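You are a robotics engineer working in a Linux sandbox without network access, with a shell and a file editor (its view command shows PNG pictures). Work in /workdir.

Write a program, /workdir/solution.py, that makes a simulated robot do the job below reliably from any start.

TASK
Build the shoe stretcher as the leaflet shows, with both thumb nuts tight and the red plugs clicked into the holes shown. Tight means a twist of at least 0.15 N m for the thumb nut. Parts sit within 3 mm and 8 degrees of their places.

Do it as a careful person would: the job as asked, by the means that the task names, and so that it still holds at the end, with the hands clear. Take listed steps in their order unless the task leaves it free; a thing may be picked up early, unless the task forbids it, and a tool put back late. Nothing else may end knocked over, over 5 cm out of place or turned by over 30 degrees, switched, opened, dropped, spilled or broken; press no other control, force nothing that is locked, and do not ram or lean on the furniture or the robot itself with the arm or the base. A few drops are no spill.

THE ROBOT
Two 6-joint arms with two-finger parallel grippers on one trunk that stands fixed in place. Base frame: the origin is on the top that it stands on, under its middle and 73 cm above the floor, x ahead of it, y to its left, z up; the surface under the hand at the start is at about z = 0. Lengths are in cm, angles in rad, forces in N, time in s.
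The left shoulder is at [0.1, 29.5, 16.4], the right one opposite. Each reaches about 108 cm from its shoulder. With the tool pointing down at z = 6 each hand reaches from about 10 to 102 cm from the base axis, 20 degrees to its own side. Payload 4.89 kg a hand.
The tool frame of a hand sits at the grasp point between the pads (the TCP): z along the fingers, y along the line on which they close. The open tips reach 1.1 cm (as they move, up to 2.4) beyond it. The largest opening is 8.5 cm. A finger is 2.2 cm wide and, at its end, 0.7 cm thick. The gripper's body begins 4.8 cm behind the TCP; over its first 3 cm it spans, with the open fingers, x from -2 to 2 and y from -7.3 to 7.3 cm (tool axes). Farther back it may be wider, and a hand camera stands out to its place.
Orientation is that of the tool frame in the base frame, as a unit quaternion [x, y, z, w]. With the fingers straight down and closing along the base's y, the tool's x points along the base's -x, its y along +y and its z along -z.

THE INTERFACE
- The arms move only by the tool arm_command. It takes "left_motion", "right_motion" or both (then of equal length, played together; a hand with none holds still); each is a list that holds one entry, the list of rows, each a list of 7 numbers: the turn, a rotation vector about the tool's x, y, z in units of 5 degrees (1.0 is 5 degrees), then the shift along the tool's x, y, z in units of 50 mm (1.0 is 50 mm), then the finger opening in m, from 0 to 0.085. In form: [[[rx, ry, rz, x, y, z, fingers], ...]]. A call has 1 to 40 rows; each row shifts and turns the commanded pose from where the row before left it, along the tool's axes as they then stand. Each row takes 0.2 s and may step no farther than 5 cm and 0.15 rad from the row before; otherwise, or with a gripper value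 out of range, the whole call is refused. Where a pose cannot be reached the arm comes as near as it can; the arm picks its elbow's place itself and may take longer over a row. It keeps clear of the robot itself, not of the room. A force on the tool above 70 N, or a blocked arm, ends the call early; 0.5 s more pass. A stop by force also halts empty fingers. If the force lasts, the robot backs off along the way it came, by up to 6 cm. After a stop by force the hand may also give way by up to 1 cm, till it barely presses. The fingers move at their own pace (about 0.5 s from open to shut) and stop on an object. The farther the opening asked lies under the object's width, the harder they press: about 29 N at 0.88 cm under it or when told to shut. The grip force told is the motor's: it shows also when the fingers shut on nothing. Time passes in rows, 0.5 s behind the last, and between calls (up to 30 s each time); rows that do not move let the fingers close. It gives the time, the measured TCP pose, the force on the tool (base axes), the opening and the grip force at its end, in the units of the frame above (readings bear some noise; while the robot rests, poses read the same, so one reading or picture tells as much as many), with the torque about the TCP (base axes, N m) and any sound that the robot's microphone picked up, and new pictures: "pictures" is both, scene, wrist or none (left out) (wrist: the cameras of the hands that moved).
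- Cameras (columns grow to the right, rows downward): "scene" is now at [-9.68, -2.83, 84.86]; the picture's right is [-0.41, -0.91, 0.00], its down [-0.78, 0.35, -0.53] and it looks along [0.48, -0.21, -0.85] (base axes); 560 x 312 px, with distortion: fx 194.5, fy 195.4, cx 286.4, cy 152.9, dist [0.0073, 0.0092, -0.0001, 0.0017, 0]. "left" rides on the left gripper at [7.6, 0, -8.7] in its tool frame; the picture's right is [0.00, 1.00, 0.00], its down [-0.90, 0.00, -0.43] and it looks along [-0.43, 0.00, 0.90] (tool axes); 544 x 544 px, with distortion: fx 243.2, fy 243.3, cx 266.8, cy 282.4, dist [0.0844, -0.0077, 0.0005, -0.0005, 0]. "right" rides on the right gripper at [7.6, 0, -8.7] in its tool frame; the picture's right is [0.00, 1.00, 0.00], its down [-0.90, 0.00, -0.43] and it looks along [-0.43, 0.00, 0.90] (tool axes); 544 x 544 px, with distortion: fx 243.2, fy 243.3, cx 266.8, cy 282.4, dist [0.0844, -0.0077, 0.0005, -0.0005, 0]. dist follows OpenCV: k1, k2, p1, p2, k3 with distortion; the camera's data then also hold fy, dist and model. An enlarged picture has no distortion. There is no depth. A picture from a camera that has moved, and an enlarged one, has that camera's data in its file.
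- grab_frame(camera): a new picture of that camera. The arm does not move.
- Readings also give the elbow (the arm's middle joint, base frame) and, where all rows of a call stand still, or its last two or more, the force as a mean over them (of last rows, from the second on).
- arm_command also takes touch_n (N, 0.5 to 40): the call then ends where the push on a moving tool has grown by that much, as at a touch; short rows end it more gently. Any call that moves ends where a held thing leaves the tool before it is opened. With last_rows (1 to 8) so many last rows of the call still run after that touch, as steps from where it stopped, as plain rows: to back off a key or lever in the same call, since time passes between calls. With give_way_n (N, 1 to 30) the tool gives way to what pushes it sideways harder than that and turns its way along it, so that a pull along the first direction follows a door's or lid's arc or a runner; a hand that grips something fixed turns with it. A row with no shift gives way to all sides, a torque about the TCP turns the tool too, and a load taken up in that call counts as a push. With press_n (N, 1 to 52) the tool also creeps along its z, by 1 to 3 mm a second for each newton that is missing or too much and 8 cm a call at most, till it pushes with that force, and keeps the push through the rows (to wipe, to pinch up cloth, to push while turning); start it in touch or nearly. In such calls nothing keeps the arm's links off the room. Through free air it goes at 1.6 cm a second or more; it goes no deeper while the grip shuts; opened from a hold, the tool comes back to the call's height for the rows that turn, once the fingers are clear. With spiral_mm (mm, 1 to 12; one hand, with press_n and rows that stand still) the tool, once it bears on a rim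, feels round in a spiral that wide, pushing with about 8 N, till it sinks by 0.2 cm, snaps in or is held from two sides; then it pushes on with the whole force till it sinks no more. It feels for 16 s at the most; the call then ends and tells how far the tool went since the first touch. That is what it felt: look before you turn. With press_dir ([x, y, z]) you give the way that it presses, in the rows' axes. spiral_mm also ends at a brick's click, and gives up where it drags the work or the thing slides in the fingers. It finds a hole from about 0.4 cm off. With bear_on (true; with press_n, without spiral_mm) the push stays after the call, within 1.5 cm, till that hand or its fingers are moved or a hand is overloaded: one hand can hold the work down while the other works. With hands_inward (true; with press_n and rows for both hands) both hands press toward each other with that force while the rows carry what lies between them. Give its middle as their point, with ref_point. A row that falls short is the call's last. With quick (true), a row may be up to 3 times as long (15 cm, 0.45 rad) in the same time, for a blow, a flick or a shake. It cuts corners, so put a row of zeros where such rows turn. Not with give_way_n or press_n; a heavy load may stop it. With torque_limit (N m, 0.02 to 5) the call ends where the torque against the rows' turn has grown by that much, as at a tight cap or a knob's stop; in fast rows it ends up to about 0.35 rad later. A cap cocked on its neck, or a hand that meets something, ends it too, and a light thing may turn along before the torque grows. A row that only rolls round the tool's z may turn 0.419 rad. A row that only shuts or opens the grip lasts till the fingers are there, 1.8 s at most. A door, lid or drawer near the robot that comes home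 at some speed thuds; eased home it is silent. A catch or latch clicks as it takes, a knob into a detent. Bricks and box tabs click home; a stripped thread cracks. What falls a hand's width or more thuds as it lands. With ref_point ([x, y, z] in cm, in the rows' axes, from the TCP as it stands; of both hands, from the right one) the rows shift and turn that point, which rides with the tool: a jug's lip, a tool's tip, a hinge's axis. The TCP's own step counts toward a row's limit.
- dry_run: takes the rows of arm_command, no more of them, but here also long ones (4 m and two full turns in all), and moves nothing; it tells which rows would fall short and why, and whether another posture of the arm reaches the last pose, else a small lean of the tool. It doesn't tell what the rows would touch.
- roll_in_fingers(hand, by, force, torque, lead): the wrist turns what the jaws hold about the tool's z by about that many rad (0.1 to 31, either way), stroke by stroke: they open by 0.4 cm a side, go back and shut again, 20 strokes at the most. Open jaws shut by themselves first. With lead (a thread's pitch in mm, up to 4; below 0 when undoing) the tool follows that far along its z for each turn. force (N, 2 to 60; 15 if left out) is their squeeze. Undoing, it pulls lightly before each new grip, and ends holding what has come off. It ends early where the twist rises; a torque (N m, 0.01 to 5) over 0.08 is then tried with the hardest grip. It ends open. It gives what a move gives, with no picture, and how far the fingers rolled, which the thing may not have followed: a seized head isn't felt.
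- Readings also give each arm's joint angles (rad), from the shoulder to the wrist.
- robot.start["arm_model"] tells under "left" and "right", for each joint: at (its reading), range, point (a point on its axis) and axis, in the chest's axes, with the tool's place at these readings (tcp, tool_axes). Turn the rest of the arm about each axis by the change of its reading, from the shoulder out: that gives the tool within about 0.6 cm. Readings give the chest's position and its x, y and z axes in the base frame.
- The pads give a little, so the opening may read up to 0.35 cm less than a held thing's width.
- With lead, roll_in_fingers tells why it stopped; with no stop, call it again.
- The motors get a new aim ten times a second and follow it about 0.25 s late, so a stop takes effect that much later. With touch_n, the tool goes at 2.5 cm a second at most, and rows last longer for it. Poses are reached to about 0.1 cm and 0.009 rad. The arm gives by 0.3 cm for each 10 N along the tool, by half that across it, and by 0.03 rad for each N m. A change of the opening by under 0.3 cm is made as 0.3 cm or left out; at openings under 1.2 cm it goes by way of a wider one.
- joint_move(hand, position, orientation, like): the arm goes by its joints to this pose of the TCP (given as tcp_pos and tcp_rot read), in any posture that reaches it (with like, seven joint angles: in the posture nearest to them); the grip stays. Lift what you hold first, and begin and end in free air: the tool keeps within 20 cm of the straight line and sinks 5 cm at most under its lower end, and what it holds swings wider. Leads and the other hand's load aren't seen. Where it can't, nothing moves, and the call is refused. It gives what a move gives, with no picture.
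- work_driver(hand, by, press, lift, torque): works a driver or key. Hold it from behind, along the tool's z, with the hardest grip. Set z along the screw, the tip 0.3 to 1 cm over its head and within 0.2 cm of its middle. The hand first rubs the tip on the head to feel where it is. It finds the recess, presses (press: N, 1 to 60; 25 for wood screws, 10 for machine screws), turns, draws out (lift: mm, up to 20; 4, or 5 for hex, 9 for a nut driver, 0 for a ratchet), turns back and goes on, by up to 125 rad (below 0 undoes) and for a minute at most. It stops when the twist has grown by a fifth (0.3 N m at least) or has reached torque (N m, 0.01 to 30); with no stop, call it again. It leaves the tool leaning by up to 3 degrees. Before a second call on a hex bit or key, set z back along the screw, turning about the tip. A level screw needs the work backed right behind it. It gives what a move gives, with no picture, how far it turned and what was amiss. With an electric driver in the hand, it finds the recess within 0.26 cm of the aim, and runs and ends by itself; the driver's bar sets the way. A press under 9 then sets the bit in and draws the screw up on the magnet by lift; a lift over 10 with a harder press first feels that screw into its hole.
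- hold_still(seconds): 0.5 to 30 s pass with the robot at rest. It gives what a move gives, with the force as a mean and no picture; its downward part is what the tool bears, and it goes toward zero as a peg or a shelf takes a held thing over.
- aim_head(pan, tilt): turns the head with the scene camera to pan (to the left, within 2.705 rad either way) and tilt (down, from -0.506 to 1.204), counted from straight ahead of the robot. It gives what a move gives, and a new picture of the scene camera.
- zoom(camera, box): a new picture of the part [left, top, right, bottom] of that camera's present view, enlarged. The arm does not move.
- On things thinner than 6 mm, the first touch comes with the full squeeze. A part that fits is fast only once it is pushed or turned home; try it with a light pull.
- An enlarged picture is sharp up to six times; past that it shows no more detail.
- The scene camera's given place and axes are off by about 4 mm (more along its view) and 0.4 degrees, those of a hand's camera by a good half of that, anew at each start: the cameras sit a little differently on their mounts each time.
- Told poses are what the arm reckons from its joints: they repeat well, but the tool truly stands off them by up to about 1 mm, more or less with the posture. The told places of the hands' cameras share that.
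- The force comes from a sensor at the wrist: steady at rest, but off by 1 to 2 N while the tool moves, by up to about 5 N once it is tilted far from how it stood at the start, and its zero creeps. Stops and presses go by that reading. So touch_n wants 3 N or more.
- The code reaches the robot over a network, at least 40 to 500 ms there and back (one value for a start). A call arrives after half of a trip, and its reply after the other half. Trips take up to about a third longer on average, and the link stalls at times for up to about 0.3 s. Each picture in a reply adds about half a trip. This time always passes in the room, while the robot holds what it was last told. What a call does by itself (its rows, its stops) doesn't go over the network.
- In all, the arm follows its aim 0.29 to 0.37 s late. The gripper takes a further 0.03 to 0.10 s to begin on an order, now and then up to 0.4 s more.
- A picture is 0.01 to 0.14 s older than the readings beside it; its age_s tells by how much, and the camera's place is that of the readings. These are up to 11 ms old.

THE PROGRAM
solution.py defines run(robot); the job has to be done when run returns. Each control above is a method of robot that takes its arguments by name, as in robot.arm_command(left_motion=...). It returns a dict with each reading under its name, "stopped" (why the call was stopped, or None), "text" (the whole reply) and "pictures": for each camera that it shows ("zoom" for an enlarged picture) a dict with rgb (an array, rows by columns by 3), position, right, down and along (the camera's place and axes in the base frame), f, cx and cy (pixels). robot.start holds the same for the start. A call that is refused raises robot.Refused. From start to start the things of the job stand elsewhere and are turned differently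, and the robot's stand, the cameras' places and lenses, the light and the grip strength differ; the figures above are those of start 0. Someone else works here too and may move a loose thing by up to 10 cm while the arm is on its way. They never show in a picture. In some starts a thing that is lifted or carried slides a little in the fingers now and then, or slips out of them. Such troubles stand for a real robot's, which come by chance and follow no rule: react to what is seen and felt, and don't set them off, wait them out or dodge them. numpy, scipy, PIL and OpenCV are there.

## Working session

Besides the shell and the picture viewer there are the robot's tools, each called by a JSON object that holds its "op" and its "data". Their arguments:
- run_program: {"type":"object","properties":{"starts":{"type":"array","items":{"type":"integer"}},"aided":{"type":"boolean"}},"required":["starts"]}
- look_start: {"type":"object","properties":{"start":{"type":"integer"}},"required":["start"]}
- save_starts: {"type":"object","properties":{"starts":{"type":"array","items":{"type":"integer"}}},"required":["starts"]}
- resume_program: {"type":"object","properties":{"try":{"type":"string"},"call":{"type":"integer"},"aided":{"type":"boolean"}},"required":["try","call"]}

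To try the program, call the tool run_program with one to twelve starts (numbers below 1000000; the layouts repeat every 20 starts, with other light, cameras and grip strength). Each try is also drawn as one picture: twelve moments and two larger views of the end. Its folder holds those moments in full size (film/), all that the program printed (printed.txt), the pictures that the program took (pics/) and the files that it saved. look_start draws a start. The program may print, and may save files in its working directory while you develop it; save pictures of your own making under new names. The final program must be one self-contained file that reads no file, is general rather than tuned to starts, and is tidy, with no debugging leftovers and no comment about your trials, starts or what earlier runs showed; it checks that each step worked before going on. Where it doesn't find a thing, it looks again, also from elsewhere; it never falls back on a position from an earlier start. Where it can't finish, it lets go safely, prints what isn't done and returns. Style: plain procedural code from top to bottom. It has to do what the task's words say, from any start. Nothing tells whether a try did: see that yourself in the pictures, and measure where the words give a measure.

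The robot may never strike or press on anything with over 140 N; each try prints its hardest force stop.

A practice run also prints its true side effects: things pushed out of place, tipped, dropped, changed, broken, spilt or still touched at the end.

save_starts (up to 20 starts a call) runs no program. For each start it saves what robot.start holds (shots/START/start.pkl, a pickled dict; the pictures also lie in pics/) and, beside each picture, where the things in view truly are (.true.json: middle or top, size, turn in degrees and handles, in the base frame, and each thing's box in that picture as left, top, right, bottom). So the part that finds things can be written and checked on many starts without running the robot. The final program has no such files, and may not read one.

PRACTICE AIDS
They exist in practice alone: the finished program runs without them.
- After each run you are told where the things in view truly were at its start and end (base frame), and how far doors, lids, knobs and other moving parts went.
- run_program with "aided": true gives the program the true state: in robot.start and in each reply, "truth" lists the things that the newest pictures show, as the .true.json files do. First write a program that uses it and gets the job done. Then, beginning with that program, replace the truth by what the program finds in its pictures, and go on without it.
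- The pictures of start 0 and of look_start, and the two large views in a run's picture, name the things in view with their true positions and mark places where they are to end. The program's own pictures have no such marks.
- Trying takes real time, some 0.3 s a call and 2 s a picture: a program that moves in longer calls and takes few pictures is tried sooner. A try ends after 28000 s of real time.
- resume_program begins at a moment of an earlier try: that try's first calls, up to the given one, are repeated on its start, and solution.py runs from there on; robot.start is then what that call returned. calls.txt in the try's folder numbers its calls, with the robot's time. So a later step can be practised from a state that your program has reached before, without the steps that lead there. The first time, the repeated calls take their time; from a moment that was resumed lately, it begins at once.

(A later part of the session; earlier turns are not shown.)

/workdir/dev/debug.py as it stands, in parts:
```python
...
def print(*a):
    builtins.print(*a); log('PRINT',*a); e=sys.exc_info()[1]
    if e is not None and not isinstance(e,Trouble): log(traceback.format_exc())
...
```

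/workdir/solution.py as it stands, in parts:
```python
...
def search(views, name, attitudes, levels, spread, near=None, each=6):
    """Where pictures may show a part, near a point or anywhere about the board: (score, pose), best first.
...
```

{"op": "run_program", "data": {"starts": [840,843,846,849]}}

```text
start 840: the program ran to its end; ended at 983 s after 450 calls; force stops 0; side effects: none; picture: runs/035_start840/film.png
truly, at the start (base frame, cm): stretcher spindle middle [26.6, -12.7, 4.0], turned -176.0 degrees; left wooden toe half middle [29.8, 15.9, 3.1], turned -86.0 degrees; right wooden toe half middle [20.2, -22.7, 3.1], turned 169.0 degrees; brass hinge plate middle [42.5, -3.0, 1.9], turned -90.0 degrees; wooden heel block middle [45.3, -14.3, 3.1], turned 77.0 degrees; thumb nut middle [35.0, 0.1, 1.7], turned -29.0 degrees; thumb nut middle [37.4, 18.6, 1.7], turned 167.0 degrees; red bunion plug middle [40.5, -34.4, 3.0], turned -90.0 degrees; red bunion plug middle [40.5, -39.0, 3.0], turned -90.0 degrees; red bunion plug middle [40.5, -43.6, 3.0], turned -90.0 degrees; drilled plug block middle [40.5, -39.0, 1.9], turned -90.0 degrees; stretcher leaflet middle [60.9, -19.4, 13.3], turned -91.0 degrees; blue work board middle [34.5, -13.0, 0.9], turned -90.0 degrees
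truly, at the end (base frame, cm): stretcher spindle middle [27.5, -5.8, 4.0], turned -69.0 degrees; left wooden toe half middle [33.5, -14.5, 3.5], turned -69.0 degrees; right wooden toe half middle [28.7, -16.3, 3.5], turned -71.0 degrees; brass hinge plate middle [29.0, -10.0, 5.7], turned -69.0 degrees; wooden heel block middle [25.7, -1.2, 3.5], turned -70.0 degrees; thumb nut middle [27.1, -10.7, 6.6], turned -63.0 degrees; thumb nut middle [31.0, -9.2, 6.6], turned 146.0 degrees; red bunion plug middle [34.4, -19.6, 4.2], turned -69.0 degrees; red bunion plug middle [33.6, -14.4, 4.2], turned -131.0 degrees; red bunion plug middle [29.9, -18.6, 4.2], turned -43.0 degrees
The stretcher is built.

start 843: the program ran to its end; ended at 1215 s after 499 calls; force stops 0; side effects: none; picture: runs/035_start843/film.png
truly, at the start (base frame, cm): stretcher spindle middle [20.4, -2.4, 4.0], turned 138.0 degrees; left wooden toe half middle [29.8, 25.9, 3.1], turned -86.0 degrees; right wooden toe half middle [27.0, -20.1, 3.1], turned 171.0 degrees; brass hinge plate middle [42.5, 7.0, 1.9], turned -90.0 degrees; wooden heel block middle [45.3, -0.4, 3.1], turned -12.0 degrees; thumb nut middle [32.4, 13.0, 1.7], turned -70.0 degrees; thumb nut middle [37.2, 19.7, 1.7], turned -157.0 degrees; red bunion plug middle [40.5, -24.4, 3.0], turned -90.0 degrees; red bunion plug middle [40.5, -29.0, 3.0], turned -90.0 degrees; red bunion plug middle [40.5, -33.6, 3.0], turned -90.0 degrees; stretcher leaflet middle [61.1, 6.7, 13.3], turned -90.0 degrees; drilled plug block middle [40.5, -29.0, 1.9], turned -90.0 degrees; blue work board middle [34.5, -3.0, 0.9], turned -90.0 degrees
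truly, at the end (base frame, cm): stretcher spindle middle [26.6, 2.0, 4.0], turned -83.0 degrees; left wooden toe half middle [30.3, -7.9, 3.5], turned -83.0 degrees; right wooden toe half middle [25.3, -8.5, 3.5], turned -84.0 degrees; brass hinge plate middle [27.1, -2.5, 5.7], turned -83.0 degrees; wooden heel block middle [26.0, 6.9, 3.5], turned -84.0 degrees; thumb nut middle [25.1, -2.7, 6.6], turned -85.0 degrees; thumb nut middle [29.2, -2.2, 6.6], turned 162.0 degrees; red bunion plug middle [30.0, -13.1, 4.2], turned -55.0 degrees; red bunion plug middle [25.9, -11.1, 4.2], turned -54.0 degrees; red bunion plug middle [30.5, -7.9, 4.2], turned 10.0 degrees
fit_half: the left half has moved
The stretcher is built.

start 846: the program ran to its end; ended at 1131 s after 501 calls; force stops 0; side effects: none; picture: runs/035_start846/film.png
truly, at the start (base frame, cm): stretcher spindle middle [23.6, 4.9, 4.0], turned -89.0 degrees; left wooden toe half middle [24.2, 31.3, 3.1], turned -85.0 degrees; right wooden toe half middle [20.9, -19.8, 3.1], turned 78.0 degrees; brass hinge plate middle [37.0, 12.6, 1.9], turned -89.0 degrees; wooden heel block middle [39.8, 4.6, 3.1], turned -73.0 degrees; thumb nut middle [33.7, 7.0, 1.7], turned 128.0 degrees; thumb nut middle [31.9, 26.3, 1.7], turned -4.0 degrees; red bunion plug middle [35.3, -18.8, 3.0], turned -89.0 degrees; red bunion plug middle [35.4, -23.4, 3.0], turned -89.0 degrees; red bunion plug middle [35.4, -28.0, 3.0], turned -89.0 degrees; stretcher leaflet middle [55.5, 2.0, 13.3], turned -90.0 degrees; drilled plug block middle [35.4, -23.4, 1.9], turned -89.0 degrees; blue work board middle [29.1, 2.5, 0.9], turned -89.0 degrees
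truly, at the end (base frame, cm): stretcher spindle middle [26.2, 4.5, 4.0], turned -83.0 degrees; left wooden toe half middle [29.9, -5.3, 3.5], turned -83.0 degrees; right wooden toe half middle [25.0, -5.9, 3.5], turned -83.0 degrees; brass hinge plate middle [26.8, 0.1, 5.7], turned -83.0 degrees; wooden heel block middle [25.6, 9.3, 3.5], turned -82.0 degrees; thumb nut middle [24.7, -0.2, 6.6], turned 114.0 degrees; thumb nut middle [28.9, 0.3, 6.6], turned -73.0 degrees; red bunion plug middle [25.6, -8.5, 4.2], turned -81.0 degrees; red bunion plug middle [29.6, -10.5, 4.2], turned -52.0 degrees; red bunion plug middle [30.1, -5.3, 4.2], turned 7.0 degrees
fit_half: the left half is not in the fingers
The stretcher is built.

start 849: the program ran to its end; ended at 1731 s after 993 calls; force stops 0; side effects: none; picture: runs/035_start849/film.png
truly, at the start (base frame, cm): stretcher spindle middle [20.0, 0.7, 4.0], turned 144.0 degrees; left wooden toe half middle [29.0, 26.4, 3.1], turned -87.0 degrees; right wooden toe half middle [17.4, -15.9, 3.1], turned -177.0 degrees; brass hinge plate middle [41.2, 7.2, 1.9], turned -91.0 degrees; wooden heel block middle [41.7, -2.7, 3.1], turned -151.0 degrees; thumb nut middle [39.4, 17.3, 1.7], turned -91.0 degrees; thumb nut middle [45.0, 23.4, 1.7], turned 119.0 degrees; stretcher leaflet middle [60.5, -3.0, 13.3], turned -90.0 degrees; drilled plug block middle [38.2, -28.7, 1.9], turned -91.0 degrees; blue work board middle [32.9, -2.6, 0.9], turned -91.0 degrees
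truly, at the end (base frame, cm): stretcher spindle middle [30.0, 0.7, 4.0], turned -83.0 degrees; left wooden toe half middle [33.8, -9.2, 3.5], turned -83.0 degrees; right wooden toe half middle [28.8, -9.8, 3.5], turned -84.0 degrees; brass hinge plate middle [30.5, -3.8, 5.7], turned -83.0 degrees; wooden heel block middle [29.4, 5.6, 3.5], turned -83.0 degrees; thumb nut middle [28.5, -4.0, 6.6], turned 162.0 degrees; thumb nut middle [32.6, -3.5, 6.6], turned 44.0 degrees; red bunion plug middle [33.4, -14.4, 4.2], turned -56.0 degrees; red bunion plug middle [33.9, -9.2, 4.2], turned 26.0 degrees; red bunion plug middle [29.4, -12.4, 4.2], turned -55.0 degrees
fit_half: the right half is not in the fingers
fit_nut: the nut 2 has moved
fit_nut: the nut 2 is not in the fingers
The stretcher is built.
```

View /workdir/runs/035_start849/film.png

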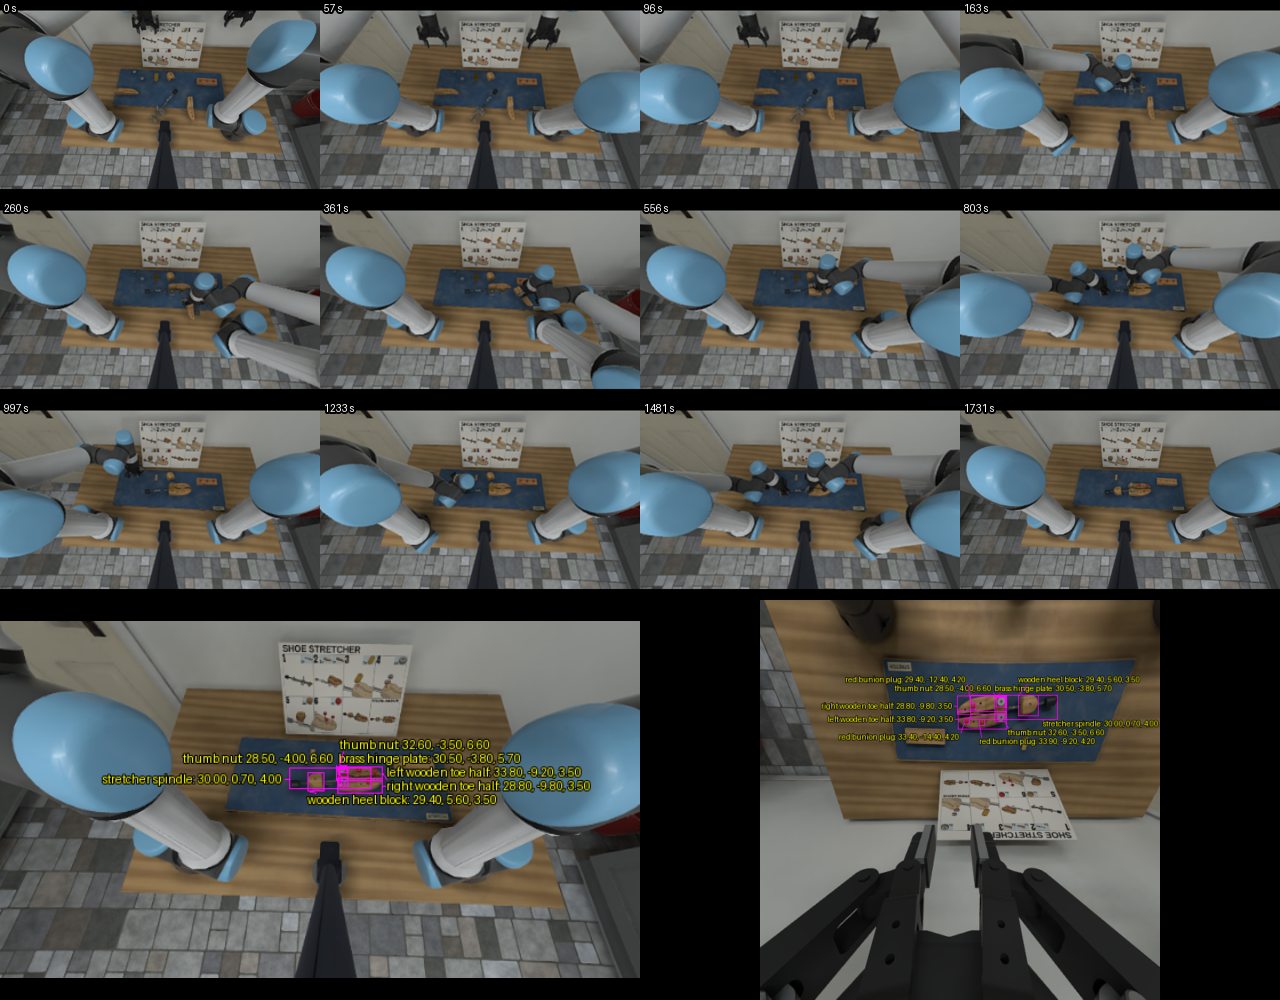

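{"op": "run_program", "data": {"starts": [841,842,844,845,847,848,850,851,852,853,854,855]}}

```text
start 841: the program ran to its end; ended at 1187 s after 477 calls; force stops 0; side effects: none; picture: runs/036_start841/film.png
truly, at the start (base frame, cm): stretcher spindle middle [21.6, 5.7, 4.0], turned -116.0 degrees; left wooden toe half middle [27.8, 33.0, 3.1], turned -85.0 degrees; right wooden toe half middle [25.7, -16.8, 3.1], turned -7.0 degrees; brass hinge plate middle [40.7, 14.3, 1.9], turned -89.0 degrees; wooden heel block middle [41.7, 4.8, 3.1], turned 104.0 degrees; thumb nut middle [37.8, 21.0, 1.7], turned -22.0 degrees; thumb nut middle [42.9, 32.8, 1.7], turned 161.0 degrees; red bunion plug middle [39.0, -17.2, 3.0], turned -89.0 degrees; red bunion plug middle [39.1, -21.8, 3.0], turned -89.0 degrees; red bunion plug middle [39.1, -26.4, 3.0], turned -89.0 degrees; stretcher leaflet middle [61.1, 1.9, 13.3], turned -89.0 degrees; drilled plug block middle [39.1, -21.8, 1.9], turned -89.0 degrees; blue work board middle [32.8, 4.2, 0.9], turned -89.0 degrees
truly, at the end (base frame, cm): stretcher spindle middle [29.3, 6.1, 4.0], turned -88.0 degrees; left wooden toe half middle [32.1, -4.0, 3.5], turned -88.0 degrees; right wooden toe half middle [27.2, -4.2, 3.5], turned -89.0 degrees; brass hinge plate middle [29.4, 1.6, 5.7], turned -88.0 degrees; wooden heel block middle [29.1, 11.0, 3.5], turned -88.0 degrees; thumb nut middle [31.5, 1.7, 6.6], turned -70.0 degrees; thumb nut middle [27.3, 1.6, 6.6], turned 109.0 degrees; red bunion plug middle [32.2, -4.0, 4.2], turned -26.0 degrees; red bunion plug middle [31.3, -9.1, 4.2], turned -58.0 degrees; red bunion plug middle [27.6, -6.8, 4.2], turned -58.0 degrees
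fit_half: the left half has moved
The stretcher is built.

start 842: the program ran to its end; ended at 1318 s after 689 calls; force stops 0; side effects: none; picture: runs/036_start842/film.png
truly, at the start (base frame, cm): stretcher spindle middle [18.3, -11.7, 4.0], turned 135.0 degrees; left wooden toe half middle [24.8, 15.9, 3.1], turned -86.0 degrees; right wooden toe half middle [22.1, -35.1, 3.1], turned -141.0 degrees; brass hinge plate middle [37.5, -3.0, 1.9], turned -90.0 degrees; wooden heel block middle [35.3, -20.1, 3.1], turned -5.0 degrees; thumb nut middle [34.2, 2.1, 1.7], turned -69.0 degrees; thumb nut middle [15.0, 14.4, 1.7], turned -25.0 degrees; red bunion plug middle [35.5, -34.4, 3.0], turned -90.0 degrees; red bunion plug middle [35.5, -39.0, 3.0], turned -90.0 degrees; red bunion plug middle [35.5, -43.6, 3.0], turned -90.0 degrees; stretcher leaflet middle [55.8, -14.7, 13.3], turned -90.0 degrees; blue work board middle [29.5, -13.0, 0.9], turned -90.0 degrees; drilled plug block middle [35.5, -39.0, 1.9], turned -90.0 degrees
truly, at the end (base frame, cm): stretcher spindle middle [25.7, -8.0, 4.0], turned -95.0 degrees; left wooden toe half middle [27.2, -18.5, 3.5], turned -95.0 degrees; right wooden toe half middle [22.2, -18.0, 3.5], turned -96.0 degrees; brass hinge plate middle [25.2, -12.4, 5.7], turned -95.0 degrees; wooden heel block middle [26.2, -3.2, 3.5], turned -96.0 degrees; thumb nut middle [23.2, -12.3, 6.6], turned -96.0 degrees; thumb nut middle [27.3, -12.7, 6.6], turned -78.0 degrees; red bunion plug middle [22.2, -20.7, 4.2], turned -68.0 degrees; red bunion plug middle [27.3, -18.5, 4.2], turned 78.0 degrees; red bunion plug middle [25.7, -23.5, 4.2], turned -35.0 degrees
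fit_half: the left half has moved
fit_half: the left half is not in the fingers
fit_plug: the plug 1 is not in the fingers
The stretcher is built.

start 844: the program ran to its end; ended at 1075 s after 452 calls; force stops 0; side effects: none; picture: runs/036_start844/film.png
truly, at the start (base frame, cm): stretcher spindle middle [29.0, -5.5, 4.0], turned -90.0 degrees; left wooden toe half middle [29.8, 20.9, 3.1], turned -86.0 degrees; right wooden toe half middle [31.2, -45.7, 3.1], turned -66.0 degrees; brass hinge plate middle [42.5, 2.0, 1.9], turned -90.0 degrees; wooden heel block middle [43.4, -14.6, 3.1], turned -63.0 degrees; thumb nut middle [35.1, -5.2, 1.7], turned -165.0 degrees; thumb nut middle [36.2, 26.4, 1.7], turned -54.0 degrees; red bunion plug middle [40.5, -29.4, 3.0], turned -90.0 degrees; red bunion plug middle [40.5, -34.0, 3.0], turned -90.0 degrees; red bunion plug middle [40.5, -38.6, 3.0], turned -90.0 degrees; stretcher leaflet middle [60.5, -8.0, 13.3], turned -90.0 degrees; drilled plug block middle [40.5, -34.0, 1.9], turned -90.0 degrees; blue work board middle [34.5, -8.0, 0.9], turned -90.0 degrees
truly, at the end (base frame, cm): stretcher spindle middle [28.7, -5.5, 4.0], turned -88.0 degrees; left wooden toe half middle [31.5, -15.6, 3.5], turned -88.0 degrees; right wooden toe half middle [26.5, -15.8, 3.5], turned -90.0 degrees; brass hinge plate middle [28.9, -10.0, 5.7], turned -88.0 degrees; wooden heel block middle [28.6, -0.6, 3.5], turned -89.0 degrees; thumb nut middle [26.7, -10.0, 6.6], turned 163.0 degrees; thumb nut middle [30.9, -9.9, 6.6], turned -135.0 degrees; red bunion plug middle [30.7, -20.8, 4.2], turned -56.0 degrees; red bunion plug middle [26.9, -18.4, 4.2], turned -48.0 degrees;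 red bunion plug middle [31.7, -15.6, 4.2], turned 34.0 degrees
The stretcher is built.

start 845: the program ran to its end; ended at 1554 s after 737 calls; force stops 0; side effects: none; picture: runs/036_start845/film.png
truly, at the start (base frame, cm): stretcher spindle middle [26.7, -5.1, 4.0], turned -93.0 degrees; left wooden toe half middle [28.9, 21.2, 3.1], turned -89.0 degrees; right wooden toe half middle [26.1, -28.5, 3.1], turned -81.0 degrees; brass hinge plate middle [40.6, 1.7, 1.9], turned -93.0 degrees; wooden heel block middle [41.6, -16.7, 3.1], turned -63.0 degrees; thumb nut middle [36.6, -6.0, 1.7], turned 90.0 degrees; thumb nut middle [34.0, 24.1, 1.7], turned 85.0 degrees; red bunion plug middle [37.0, -29.5, 3.0], turned -93.0 degrees; red bunion plug middle [36.8, -34.1, 3.0], turned -93.0 degrees; red bunion plug middle [36.5, -38.7, 3.0], turned -93.0 degrees; stretcher leaflet middle [61.4, -6.9, 13.3], turned -91.0 degrees; drilled plug block middle [36.8, -34.1, 1.9], turned -93.0 degrees; blue work board middle [32.1, -7.9, 0.9], turned -93.0 degrees
truly, at the end (base frame, cm): stretcher spindle middle [30.0, 0.5, 4.0], turned -109.0 degrees; left wooden toe half middle [28.9, -10.0, 3.5], turned -109.0 degrees; right wooden toe half middle [24.3, -8.5, 3.5], turned -109.0 degrees; brass hinge plate middle [28.6, -3.8, 5.7], turned -109.0 degrees; wooden heel block middle [31.7, 5.1, 3.5], turned -110.0 degrees; thumb nut middle [26.5, -3.0, 6.6], turned 49.0 degrees; thumb nut middle [30.5, -4.4, 6.6], turned 19.0 degrees; red bunion plug middle [26.3, -14.5, 4.2], turned -57.0 degrees; red bunion plug middle [23.8, -11.0, 4.2], turned -59.0 degrees; red bunion plug middle [29.1, -10.0, 4.2], turned 8.0 degrees
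fit_half: the left half is not in the fingers
fit_half: the left half sits badly in the fingers
fit_half: the right half is not in the fingers
The stretcher is built.

start 847: the program ran to its end; ended at 1164 s after 527 calls; force stops 0; side effects: none; picture: runs/036_start847/film.png
truly, at the start (base frame, cm): stretcher spindle middle [27.5, -8.8, 4.0], turned -109.0 degrees; left wooden toe half middle [29.8, 20.9, 3.1], turned -86.0 degrees; right wooden toe half middle [28.8, -38.8, 3.1], turned -145.0 degrees; brass hinge plate middle [42.5, 2.0, 1.9], turned -90.0 degrees; wooden heel block middle [41.6, -5.8, 3.1], turned 151.0 degrees; thumb nut middle [38.6, 9.2, 1.7], turned -136.0 degrees; thumb nut middle [45.8, 16.5, 1.7], turned 17.0 degrees; red bunion plug middle [40.5, -29.4, 3.0], turned -90.0 degrees; red bunion plug middle [40.5, -34.0, 3.0], turned -90.0 degrees; red bunion plug middle [40.5, -38.6, 3.0], turned -90.0 degrees; stretcher leaflet middle [61.0, -3.9, 13.3], turned -91.0 degrees; drilled plug block middle [40.5, -34.0, 1.9], turned -90.0 degrees; blue work board middle [34.5, -8.0, 0.9], turned -90.0 degrees
truly, at the end (base frame, cm): stretcher spindle middle [30.4, -3.0, 4.0], turned -90.0 degrees; left wooden toe half middle [32.8, -13.3, 3.5], turned -90.0 degrees; right wooden toe half middle [27.8, -13.3, 3.5], turned -92.0 degrees; brass hinge plate middle [30.4, -7.5, 5.7], turned -90.0 degrees; wooden heel block middle [30.4, 1.8, 3.5], turned -91.0 degrees; thumb nut middle [28.3, -7.5, 6.6], turned -168.0 degrees; thumb nut middle [32.5, -7.5, 6.6], turned -30.0 degrees; red bunion plug middle [31.8, -18.4, 4.2], turned -60.0 degrees; red bunion plug middle [28.1, -15.9, 4.2], turned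 -61.0 degrees; red bunion plug middle [33.0, -13.3, 4.2], turned 29.0 degrees
fit_half: the right half has moved
fit_half: the right half is not in the fingers
The stretcher is built.

start 848: the program ran to its end; ended at 1128 s after 466 calls; force stops 0; side effects: none; picture: runs/036_start848/film.png
truly, at the start (base frame, cm): stretcher spindle middle [29.0, -0.5, 4.0], turned -90.0 degrees; left wooden toe half middle [29.8, 25.9, 3.1], turned -86.0 degrees; right wooden toe half middle [24.4, -26.8, 3.1], turned -105.0 degrees; brass hinge plate middle [42.5, 7.0, 1.9], turned -90.0 degrees; wooden heel block middle [41.0, -1.8, 3.1], turned -18.0 degrees; thumb nut middle [37.2, 16.6, 1.7], turned -124.0 degrees; thumb nut middle [45.3, 30.0, 1.7], turned 101.0 degrees; red bunion plug middle [40.5, -24.4, 3.0], turned -90.0 degrees; red bunion plug middle [40.5, -29.0, 3.0], turned -90.0 degrees; red bunion plug middle [40.5, -33.6, 3.0], turned -90.0 degrees; drilled plug block middle [40.5, -29.0, 1.9], turned -90.0 degrees; stretcher leaflet middle [61.6, -5.2, 13.3], turned -89.0 degrees
truly, at the end (base frame, cm): stretcher spindle middle [30.1, 1.7, 4.0], turned -89.0 degrees; left wooden toe half middle [32.8, -8.6, 3.5], turned -89.0 degrees; right wooden toe half middle [27.8, -8.6, 3.5], turned -90.0 degrees; brass hinge plate middle [30.2, -2.9, 5.7], turned -89.0 degrees; wooden heel block middle [30.1, 6.5, 3.5], turned -89.0 degrees; thumb nut middle [28.1, -2.9, 6.6], turned -170.0 degrees; thumb nut middle [32.3, -2.8, 6.6], turned 23.0 degrees; red bunion plug middle [32.0, -13.7, 4.2], turned -57.0 degrees; red bunion plug middle [28.1, -11.2, 4.2], turned -60.0 degrees; red bunion plug middle [33.0, -8.6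, 4.2], turned 3.0 degrees
The stretcher is built.

start 850: the program ran to its end; ended at 1068 s after 466 calls; force stops 0; side effects: none; picture: runs/036_start850/film.png
truly, at the start (base frame, cm): stretcher spindle middle [26.6, -0.6, 4.0], turned 25.0 degrees; left wooden toe half middle [29.8, 35.9, 3.1], turned -86.0 degrees; right wooden toe half middle [29.3, -23.7, 3.1], turned -114.0 degrees; brass hinge plate middle [42.5, 17.0, 1.9], turned -90.0 degrees; wooden heel block middle [45.5, -1.0, 3.1], turned -123.0 degrees; thumb nut middle [30.8, 14.8, 1.7], turned 123.0 degrees; thumb nut middle [22.8, 23.9, 1.7], turned -34.0 degrees; red bunion plug middle [40.5, -14.4, 3.0], turned -90.0 degrees; red bunion plug middle [40.5, -19.0, 3.0], turned -90.0 degrees; red bunion plug middle [40.5, -23.6, 3.0], turned -90.0 degrees; stretcher leaflet middle [61.7, 5.2, 13.3], turned -90.0 degrees; drilled plug block middle [40.5, -19.0, 1.9], turned -90.0 degrees; blue work board middle [34.5, 7.0, 0.9], turned -90.0 degrees
truly, at the end (base frame, cm): stretcher spindle middle [25.3, 2.9, 4.0], turned -82.0 degrees; left wooden toe half middle [29.1, -6.9, 3.5], turned -83.0 degrees; right wooden toe half middle [24.2, -7.6, 3.5], turned -82.0 degrees; brass hinge plate middle [25.8, -1.6, 5.7], turned -82.0 degrees; wooden heel block middle [24.6, 7.8, 3.5], turned -82.0 degrees; thumb nut middle [27.9, -1.2, 6.6], turned 84.0 degrees; thumb nut middle [23.8, -1.8, 6.6], turned -55.0 degrees; red bunion plug middle [28.7, -12.1, 4.2], turned -81.0 degrees; red bunion plug middle [24.9, -10.1, 4.2], turned -53.0 degrees; red bunion plug middle [29.2, -6.9, 4.2], turned 7.0 degrees
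The stretcher is built.

start 851: the program ran to its end; ended at 970 s after 466 calls; force stops 0; side effects: none; picture: runs/036_start851/film.png
truly, at the start (base frame, cm): stretcher spindle middle [28.6, 1.5, 4.0], turned -90.0 degrees; left wooden toe half middle [29.2, 27.9, 3.1], turned -86.0 degrees; right wooden toe half middle [26.8, -28.6, 3.1], turned -60.0 degrees; brass hinge plate middle [42.0, 9.1, 1.9], turned -90.0 degrees; wooden heel block middle [39.9, -2.3, 3.1], turned -33.0 degrees; thumb nut middle [35.5, 12.6, 1.7], turned -3.0 degrees; thumb nut middle [19.4, 28.2, 1.7], turned -118.0 degrees; red bunion plug middle [40.3, -22.3, 3.0], turned -90.0 degrees; red bunion plug middle [40.3, -26.9, 3.0], turned -90.0 degrees; red bunion plug middle [40.4, -31.5, 3.0], turned -90.0 degrees; stretcher leaflet middle [60.5, -3.0, 13.3], turned -90.0 degrees; drilled plug block middle [40.3, -26.9, 1.9], turned -90.0 degrees; blue work board middle [34.1, -1.0, 0.9], turned -90.0 degrees
truly, at the end (base frame, cm): stretcher spindle middle [28.5, 1.5, 4.0], turned -89.0 degrees; left wooden toe half middle [31.1, -8.8, 3.5], turned -89.0 degrees; right wooden toe half middle [26.1, -8.8, 3.5], turned -90.0 degrees; brass hinge plate middle [28.6, -3.1, 5.7], turned -90.0 degrees; wooden heel block middle [28.4, 6.4, 3.5], turned -90.0 degrees; thumb nut middle [30.6, -3.0, 6.6], turned -48.0 degrees; thumb nut middle [26.4, -3.0, 6.6], turned -137.0 degrees; red bunion plug middle [26.4, -11.4, 4.2], turned -60.0 degrees; red bunion plug middle [30.2, -13.9, 4.2], turned -61.0 degrees; red bunion plug middle [31.2, -8.8, 4.2], turned 2.0 degrees
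The stretcher is built.

start 852: the program ran to its end; ended at 1064 s after 493 calls; force stops 0; side effects: none; picture: runs/036_start852/film.png
truly, at the start (base frame, cm): stretcher spindle middle [27.3, -11.6, 4.0], turned 87.0 degrees; left wooden toe half middle [29.8, 25.9, 3.1], turned -86.0 degrees; right wooden toe half middle [29.5, -35.2, 3.1], turned -84.0 degrees; brass hinge plate middle [42.5, 7.0, 1.9], turned -90.0 degrees; wooden heel block middle [45.1, -2.3, 3.1], turned -73.0 degrees; thumb nut middle [35.5, -2.2, 1.7], turned -67.0 degrees; thumb nut middle [45.8, 30.0, 1.7], turned -165.0 degrees; red bunion plug middle [40.5, -24.4, 3.0], turned -90.0 degrees; red bunion plug middle [40.5, -29.0, 3.0], turned -90.0 degrees; red bunion plug middle [40.5, -33.6, 3.0], turned -90.0 degrees; stretcher leaflet middle [60.5, -3.0, 13.3], turned -90.0 degrees; drilled plug block middle [40.5, -29.0, 1.9], turned -90.0 degrees; blue work board middle [34.5, -3.0, 0.9], turned -90.0 degrees
truly, at the end (base frame, cm): stretcher spindle middle [28.3, -0.9, 4.0], turned -90.0 degrees; left wooden toe half middle [30.8, -11.2, 3.5], turned -89.0 degrees; right wooden toe half middle [25.9, -11.3, 3.5], turned -89.0 degrees; brass hinge plate middle [28.3, -5.4, 5.7], turned -91.0 degrees; wooden heel block middle [28.3, 3.9, 3.5], turned -90.0 degrees; thumb nut middle [26.2, -5.4, 6.6], turned -86.0 degrees; thumb nut middle [30.4, -5.4, 6.6], turned 105.0 degrees; red bunion plug middle [29.9, -16.3, 4.2], turned -59.0 degrees; red bunion plug middle [31.0, -11.2, 4.2], turned 1.0 degrees; red bunion plug middle [26.3, -13.9, 4.2], turned -40.0 degrees
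fit_nut: the nut 1 is not in the fingers
The stretcher is built.

start 853: the program ran to its end; ended at 1106 s after 478 calls; force stops 0; side effects: none; picture: runs/036_start853/film.png
truly, at the start (base frame, cm): stretcher spindle middle [20.7, 2.1, 4.0], turned 138.0 degrees; left wooden toe half middle [28.6, 37.0, 3.1], turned -87.0 degrees; right wooden toe half middle [30.1, -22.5, 3.1], turned -76.0 degrees; brass hinge plate middle [41.1, 18.0, 1.9], turned -91.0 degrees; wooden heel block middle [43.3, 5.5, 3.1], turned 65.0 degrees; thumb nut middle [37.2, 23.3, 1.7], turned -77.0 degrees; thumb nut middle [45.2, 41.6, 1.7], turned -116.0 degrees; red bunion plug middle [38.6, -13.4, 3.0], turned -91.0 degrees; red bunion plug middle [38.6, -18.0, 3.0], turned -91.0 degrees; red bunion plug middle [38.5, -22.6, 3.0], turned -91.0 degrees; drilled plug block middle [38.6, -18.0, 1.9], turned -91.0 degrees; stretcher leaflet middle [60.1, 5.4, 13.3], turned -88.0 degrees
truly, at the end (base frame, cm): stretcher spindle middle [29.9, 5.5, 4.0], turned -89.0 degrees; left wooden toe half middle [32.5, -4.7, 3.5], turned -89.0 degrees; right wooden toe half middle [27.5, -4.9, 3.5], turned -90.0 degrees; brass hinge plate middle [29.9, 1.1, 5.7], turned -89.0 degrees; wooden heel block middle [29.9, 10.4, 3.5], turned -90.0 degrees; thumb nut middle [32.0, 1.0, 6.6], turned -111.0 degrees; thumb nut middle [27.8, 1.0, 6.6], turned 162.0 degrees; red bunion plug middle [32.6, -4.7, 4.2], turned -34.0 degrees; red bunion plug middle [31.6, -9.9, 4.2], turned -91.0 degrees; red bunion plug middle [27.9, -7.5, 4.2], turned -61.0 degrees
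fit_half: the left half has moved
The stretcher is built.

start 854: the program ran to its end; ended at 1098 s after 442 calls; force stops 0; side effects: none; picture: runs/036_start854/film.png
truly, at the start (base frame, cm): stretcher spindle middle [24.0, -10.5, 4.0], turned -90.0 degrees; left wooden toe half middle [24.8, 15.9, 3.1], turned -86.0 degrees; right wooden toe half middle [20.4, -37.8, 3.1], turned 73.0 degrees; brass hinge plate middle [37.5, -3.0, 1.9], turned -90.0 degrees; wooden heel block middle [35.8, -26.0, 3.1], turned 103.0 degrees; thumb nut middle [31.6, -15.9, 1.7], turned -44.0 degrees; thumb nut middle [37.7, 10.5, 1.7], turned 52.0 degrees; red bunion plug middle [35.5, -34.4, 3.0], turned -90.0 degrees; red bunion plug middle [35.5, -39.0, 3.0], turned -90.0 degrees; red bunion plug middle [35.5, -43.6, 3.0], turned -90.0 degrees; stretcher leaflet middle [55.8, -15.0, 13.3], turned -90.0 degrees; drilled plug block middle [35.5, -39.0, 1.9], turned -90.0 degrees; blue work board middle [29.5, -13.0, 0.9], turned -90.0 degrees
truly, at the end (base frame, cm): stretcher spindle middle [23.6, -10.6, 4.0], turned -89.0 degrees; left wooden toe half middle [26.3, -20.9, 3.5], turned -89.0 degrees; right wooden toe half middle [21.2, -20.9, 3.5], turned -90.0 degrees; brass hinge plate middle [23.7, -15.2, 5.7], turned -89.0 degrees; wooden heel block middle [23.6, -5.8, 3.5], turned -90.0 degrees; thumb nut middle [25.8, -15.1, 6.6], turned -57.0 degrees; thumb nut middle [21.6, -15.1, 6.6], turned 28.0 degrees; red bunion plug middle [26.4, -20.9, 4.2], turned 1.0 degrees; red bunion plug middle [25.4, -26.0, 4.2], turned -55.0 degrees; red bunion plug middle [21.5, -23.6, 4.2], turned -26.0 degrees
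The stretcher is built.

start 855: the program ran to its end; ended at 938 s after 448 calls; force stops 0; side effects: none; picture: runs/036_start855/film.png
truly, at the start (base frame, cm): stretcher spindle middle [29.0, 9.5, 4.0], turned -90.0 degrees; left wooden toe half middle [29.8, 35.9, 3.1], turned -86.0 degrees; right wooden toe half middle [17.6, -12.9, 2.9], turned -149.0 degrees; brass hinge plate middle [42.5, 17.0, 1.9], turned -90.0 degrees; wooden heel block middle [43.5, 3.4, 3.1], turned -165.0 degrees; thumb nut middle [37.4, -7.4, 1.7], turned 180.0 degrees; thumb nut middle [22.0, 17.3, 1.7], turned 32.0 degrees; stretcher leaflet middle [61.3, 0.2, 13.3], turned -91.0 degrees; drilled plug block middle [40.5, -19.0, 1.9], turned -90.0 degrees
truly, at the end (base frame, cm): stretcher spindle middle [31.9, 10.4, 4.0], turned -97.0 degrees; left wooden toe half middle [33.0, -0.1, 3.5], turned -97.0 degrees; right wooden toe half middle [28.1, 0.5, 3.5], turned -98.0 degrees; brass hinge plate middle [31.2, 5.9, 5.7], turned -97.0 degrees; wooden heel block middle [32.5, 15.2, 3.5], turned -97.0 degrees; thumb nut middle [29.2, 6.2, 6.6], turned -180.0 degrees; thumb nut middle [33.4, 5.7, 6.6], turned 15.0 degrees; red bunion plug middle [33.2, -0.1, 4.2], turned -34.0 degrees; red bunion plug middle [28.1, -2.1, 4.2], turned -39.0 degrees; red bunion plug middle [31.5, -5.1, 4.2], turned -37.0 degrees
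The stretcher is built.
```

```bash
cd /workdir && md5sum solution.py && ls runs/036_start845 && sed -n 60,66p runs/036_start845/calls.txt | cut -c1-200; python - <<'E'
import glob,re,collections
for grp in ['016','018','020','021','022','034']:
    g=collections.defaultdict(list); slips=0; n=0
    for f in glob.glob(f'runs/{grp}_*/log.txt'):
        L=open(f).read().split('\n'); name=None
        for i,l in enumerate(L):
            m=re.match(r'== take \w+ (left half|right half|heel|nut|plug|plate|spindle)',l)
            if m: name=m[1].split()[-1]
            if l.startswith('   <- take') and name:
                prev=[x for x in L[max(0,i-8):i] if re.search(r' w[\d.]+ g[\d.]+',x)]
                if prev: k=re.search(r' w([\d.]+) g([\d.]+)',prev[-1]); g[name].append((float(k[1]),float(k[2])))
            if 'the held thing left' in l and l.startswith('   #') and not any('FORCED DROP' in x for x in L[max(0,i-4):i]) and name=='half': slips+=1
    import numpy as np
    print(grp,'half slips',slips,{k:(len(v),*np.median(v,0).round(2).tolist()) for k,v in g.items() if k in('half','nut','plug')})
E
```

```text
8b4ddfe7b8afa5a59e084fd1ecfb3bb6  solution.py
calls.txt
film
film.png
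pics
printed.txt
solution.py
60 97.6 s zoom
61 98.0 s zoom
62 98.5 s zoom
63 99.0 s zoom
64 101.0 s zoom
65 103.2 s zoom
66 105.0 s zoom
016 half slips 3 {'half': (32, 3.88, 35.5), 'nut': (29, 2.23, 34.0), 'plug': (70, 1.67, 35.6)}
018 half slips 1 {'half': (27, 3.89, 35.8), 'nut': (25, 2.23, 34.1), 'plug': (36, 1.67, 35.2)}
020 half slips 0 {'half': (25, 3.89, 34.9), 'nut': (25, 2.24, 34.2), 'plug': (37, 1.68, 34.6)}
021 half slips 5 {'half': (36, 3.88, 38.3), 'nut': (38, 2.16, 36.9), 'plug': (44, 1.67, 38.1)}
022 half slips 2 {'half': (31, 3.88, 37.3), 'nut': (47, 2.23, 37.9), 'plug': (46, 1.67, 38.85)}
034 half slips 0 {'half': (27, 3.88, 37.6), 'nut': (33, 2.21, 34.4), 'plug': (57, 1.68, 37.6)}
```

{"op": "run_program", "data": {"starts": [856,857,858,859]}}

```text
start 856: the program ran to its end; ended at 1044 s after 492 calls; force stops 0; side effects: none; picture: runs/037_start856/film.png
truly, at the start (base frame, cm): stretcher spindle middle [23.8, -2.4, 4.0], turned 71.0 degrees; left wooden toe half middle [29.8, 25.9, 3.1], turned -86.0 degrees; right wooden toe half middle [28.4, -34.6, 3.1], turned -120.0 degrees; brass hinge plate middle [42.5, 7.0, 1.9], turned -90.0 degrees; wooden heel block middle [45.6, -0.7, 3.1], turned -53.0 degrees; thumb nut middle [36.1, 4.3, 1.7], turned 92.0 degrees; thumb nut middle [44.7, 26.0, 1.7], turned -89.0 degrees; red bunion plug middle [40.5, -24.4, 3.0], turned -90.0 degrees; red bunion plug middle [40.5, -29.0, 3.0], turned -90.0 degrees; red bunion plug middle [40.5, -33.6, 3.0], turned -90.0 degrees; stretcher leaflet middle [61.2, -3.5, 13.3], turned -89.0 degrees; blue work board middle [34.5, -3.0, 0.9], turned -90.0 degrees; drilled plug block middle [40.5, -29.0, 1.9], turned -90.0 degrees
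truly, at the end (base frame, cm): stretcher spindle middle [28.3, 0.5, 4.0], turned -90.0 degrees; left wooden toe half middle [30.8, -9.8, 3.5], turned -90.0 degrees; right wooden toe half middle [25.8, -9.8, 3.5], turned -90.0 degrees; brass hinge plate middle [28.3, -4.0, 5.7], turned -90.0 degrees; wooden heel block middle [28.4, 5.4, 3.5], turned -91.0 degrees; thumb nut middle [26.2, -4.0, 6.6], turned 66.0 degrees; thumb nut middle [30.4, -4.0, 6.6], turned -169.0 degrees; red bunion plug middle [26.1, -12.4, 4.2], turned -62.0 degrees; red bunion plug middle [29.8, -14.9, 4.2], turned -61.0 degrees; red bunion plug middle [31.0, -9.8, 4.2], turned 1.0 degrees
fit_half: the left half has moved
The stretcher is built.

start 857: the program ran to its end; ended at 1177 s after 578 calls; force stops 0; side effects: none; picture: runs/037_start857/film.png
truly, at the start (base frame, cm): stretcher spindle middle [22.6, -14.9, 4.0], turned 95.0 degrees; left wooden toe half middle [29.8, 35.9, 3.1], turned -86.0 degrees; right wooden toe half middle [31.8, -14.0, 3.1], turned 80.0 degrees; brass hinge plate middle [42.5, 17.0, 1.9], turned -90.0 degrees; wooden heel block middle [43.6, -1.2, 3.1], turned -30.0 degrees; thumb nut middle [34.9, -1.3, 1.7], turned 180.0 degrees; thumb nut middle [18.2, 23.2, 1.0], turned 129.0 degrees; red bunion plug middle [40.5, -14.4, 3.0], turned -90.0 degrees; red bunion plug middle [40.5, -19.0, 3.0], turned -90.0 degrees; red bunion plug middle [40.5, -23.6, 3.0], turned -90.0 degrees; stretcher leaflet middle [60.7, 2.9, 13.3], turned -89.0 degrees; blue work board middle [34.5, 7.0, 0.9], turned -90.0 degrees; drilled plug block middle [40.5, -19.0, 1.9], turned -90.0 degrees
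truly, at the end (base frame, cm): stretcher spindle middle [25.2, 13.4, 4.0], turned -83.0 degrees; left wooden toe half middle [29.0, 3.5, 3.5], turned -82.0 degrees; right wooden toe half middle [24.0, 2.9, 3.5], turned -84.0 degrees; brass hinge plate middle [25.7, 8.8, 5.7], turned -83.0 degrees; wooden heel block middle [24.5, 18.2, 3.5], turned -83.0 degrees; thumb nut middle [27.8, 9.2, 6.6], turned -165.0 degrees; thumb nut middle [23.7, 8.6, 6.6], turned -10.0 degrees; red bunion plug middle [28.7, -1.7, 4.2], turned -74.0 degrees; red bunion plug middle [24.6, 0.3, 4.2], turned -56.0 degrees; red bunion plug middle [29.1, 3.5, 4.2], turned 7.0 degrees
The stretcher is built.

start 858: the program ran to its end; ended at 1147 s after 494 calls; force stops 0; side effects: none; picture: runs/037_start858/film.png
truly, at the start (base frame, cm): stretcher spindle middle [22.7, 8.2, 4.0], turned 179.0 degrees; left wooden toe half middle [29.6, 36.0, 3.1], turned -87.0 degrees; right wooden toe half middle [26.5, -13.4, 3.1], turned 159.0 degrees; brass hinge plate middle [41.9, 16.8, 1.9], turned -91.0 degrees; wooden heel block middle [41.5, 10.0, 3.1], turned 90.0 degrees; thumb nut middle [33.7, 18.8, 1.7], turned -112.0 degrees; thumb nut middle [22.5, 24.0, 1.7], turned 170.0 degrees; red bunion plug middle [39.2, -14.5, 3.0], turned -91.0 degrees; red bunion plug middle [39.1, -19.1, 3.0], turned -91.0 degrees; red bunion plug middle [39.0, -23.7, 3.0], turned -91.0 degrees; stretcher leaflet middle [60.5, 7.0, 13.3], turned -90.0 degrees; drilled plug block middle [39.1, -19.1, 1.9], turned -91.0 degrees; blue work board middle [33.7, 7.0, 0.9], turned -91.0 degrees
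truly, at the end (base frame, cm): stretcher spindle middle [28.8, 7.2, 4.0], turned -71.0 degrees; left wooden toe half middle [34.5, -1.7, 3.5], turned -70.0 degrees; right wooden toe half middle [29.8, -3.4, 3.5], turned -71.0 degrees; brass hinge plate middle [30.2, 2.9, 5.7], turned -71.0 degrees; wooden heel block middle [27.2, 11.8, 3.5], turned -71.0 degrees; thumb nut middle [32.2, 3.7, 6.6], turned -145.0 degrees; thumb nut middle [28.3, 2.3, 6.6], turned 174.0 degrees; red bunion plug middle [34.6, -1.7, 4.2], turned -12.0 degrees; red bunion plug middle [35.3, -6.9, 4.2], turned -75.0 degrees; red bunion plug middle [31.0, -5.7, 4.2], turned -43.0 degrees
The stretcher is built.

start 859: the program ran to its end; ended at 1420 s after 585 calls; force stops 0; side effects: none; picture: runs/037_start859/film.png
truly, at the start (base frame, cm): stretcher spindle middle [23.6, 4.4, 4.0], turned 117.0 degrees; left wooden toe half middle [29.8, 30.9, 3.1], turned -86.0 degrees; right wooden toe half middle [21.9, -22.7, 3.1], turned -22.0 degrees; brass hinge plate middle [42.5, 12.0, 1.9], turned -90.0 degrees; wooden heel block middle [45.2, -7.3, 3.1], turned -15.0 degrees; thumb nut middle [40.1, -0.2, 1.7], turned 56.0 degrees; thumb nut middle [42.9, 32.5, 1.7], turned 92.0 degrees; red bunion plug middle [40.5, -19.4, 3.0], turned -90.0 degrees; red bunion plug middle [40.5, -24.0, 3.0], turned -90.0 degrees; red bunion plug middle [40.5, -28.6, 3.0], turned -90.0 degrees; drilled plug block middle [40.5, -24.0, 1.9], turned -90.0 degrees; stretcher leaflet middle [60.5, 2.0, 13.3], turned -90.0 degrees; blue work board middle [34.5, 2.0, 0.9], turned -90.0 degrees
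truly, at the end (base frame, cm): stretcher spindle middle [30.0, 0.9, 4.0], turned -88.0 degrees; left wooden toe half middle [32.9, -9.3, 3.5], turned -87.0 degrees; right wooden toe half middle [28.0, -9.6, 3.5], turned -88.0 degrees; brass hinge plate middle [30.2, -3.6, 5.7], turned -87.0 degrees; wooden heel block middle [29.8, 5.7, 3.5], turned -88.0 degrees; thumb nut middle [28.1, -3.7, 6.6], turned 31.0 degrees; thumb nut middle [32.3, -3.5, 6.6], turned 14.0 degrees; red bunion plug middle [32.2, -14.5, 4.2], turned -59.0 degrees; red bunion plug middle [28.4, -12.2, 4.2], turned -58.0 degrees; red bunion plug middle [33.1, -9.3, 4.2], turned 4.0 degrees
fit_half: the right half does not go on
The stretcher is built.
```

```bash
cd /workdir && md5sum solution.py runs/03[567]_*/solution.py | cut -c1-32 | sort | uniq -c; cat runs/03[567]_*/printed.txt | sort | uniq -c | sort -rn; echo "tries with a slip: $(grep -l 'not in the fingers' runs/03[567]_*/printed.txt | wc -l); with a moved part: $(grep -l 'has moved' runs/03[567]_*/printed.txt | wc -l)"; python - <<'E'
import glob,cv2,numpy as np
fs=sorted(glob.glob('runs/037_start859/pics/*.png'))
ims=[cv2.imread(f) for f in fs]
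white=[((i.min(2)>110)&(np.ptp(i.astype(int),axis=2)<25)).mean() if 'zoom' in f else 0 for f,i in zip(fs,ims)]
k=int(np.argmax(white)); print(len(fs),fs[k],fs[-1])
cv2.imwrite('tmp/a.png',np.hstack([cv2.resize(ims[k],(600,600)),cv2.resize(ims[-1],(600,600))]))
E
```

```text
     21 8b4ddfe7b8afa5a59e084fd1ecfb3bb6
     20 The stretcher is built.
      5 fit_half: the left half has moved
      3 fit_half: the right half is not in the fingers
      3 fit_half: the left half is not in the fingers
      1 fit_plug: the plug 1 is not in the fingers
      1 fit_nut: the nut 2 is not in the fingers
      1 fit_nut: the nut 2 has moved
      1 fit_nut: the nut 1 is not in the fingers
      1 fit_half: the right half has moved
      1 fit_half: the right half does not go on
      1 fit_half: the left half sits badly in the fingers
tries with a slip: 6; with a moved part: 7
136 runs/037_start859/pics/094_zoom.png runs/037_start859/pics/642_zoom.png
```

View /workdir/tmp/a.png

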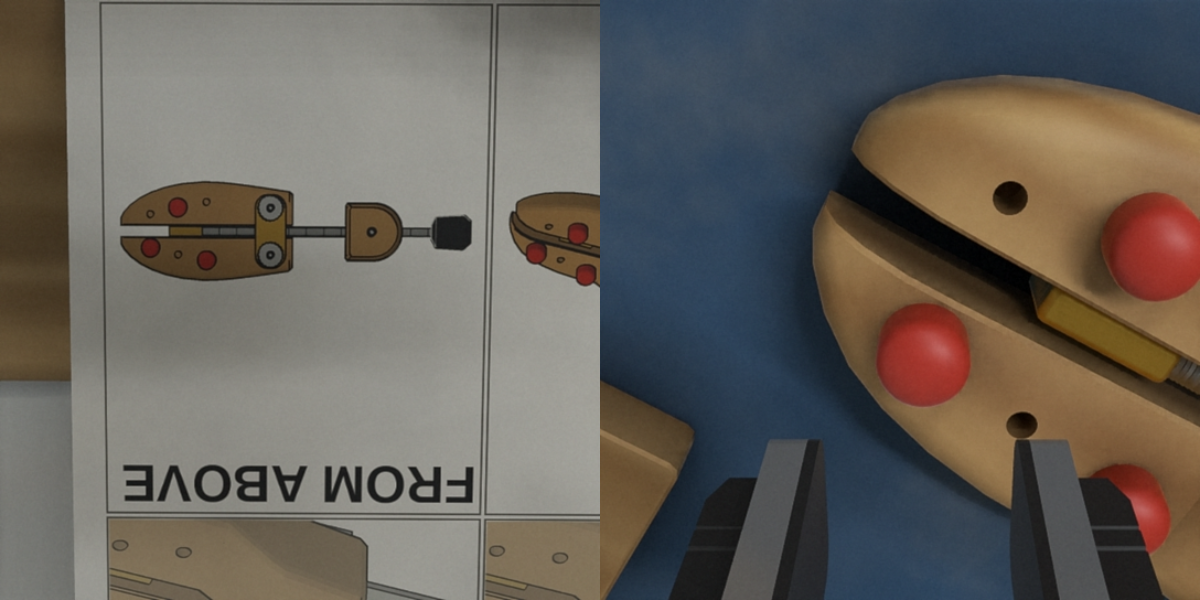

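```bash
cd /workdir && md5sum solution.py && wc -l solution.py && python3 -c "import ast;ast.parse(open('solution.py').read());print('parses')" && grep -nE "open\(|imwrite|imread|pickle|np\.load|np\.save|truth" solution.py | head
```

```text
8b4ddfe7b8afa5a59e084fd1ecfb3bb6  solution.py
1880 solution.py
parses
```

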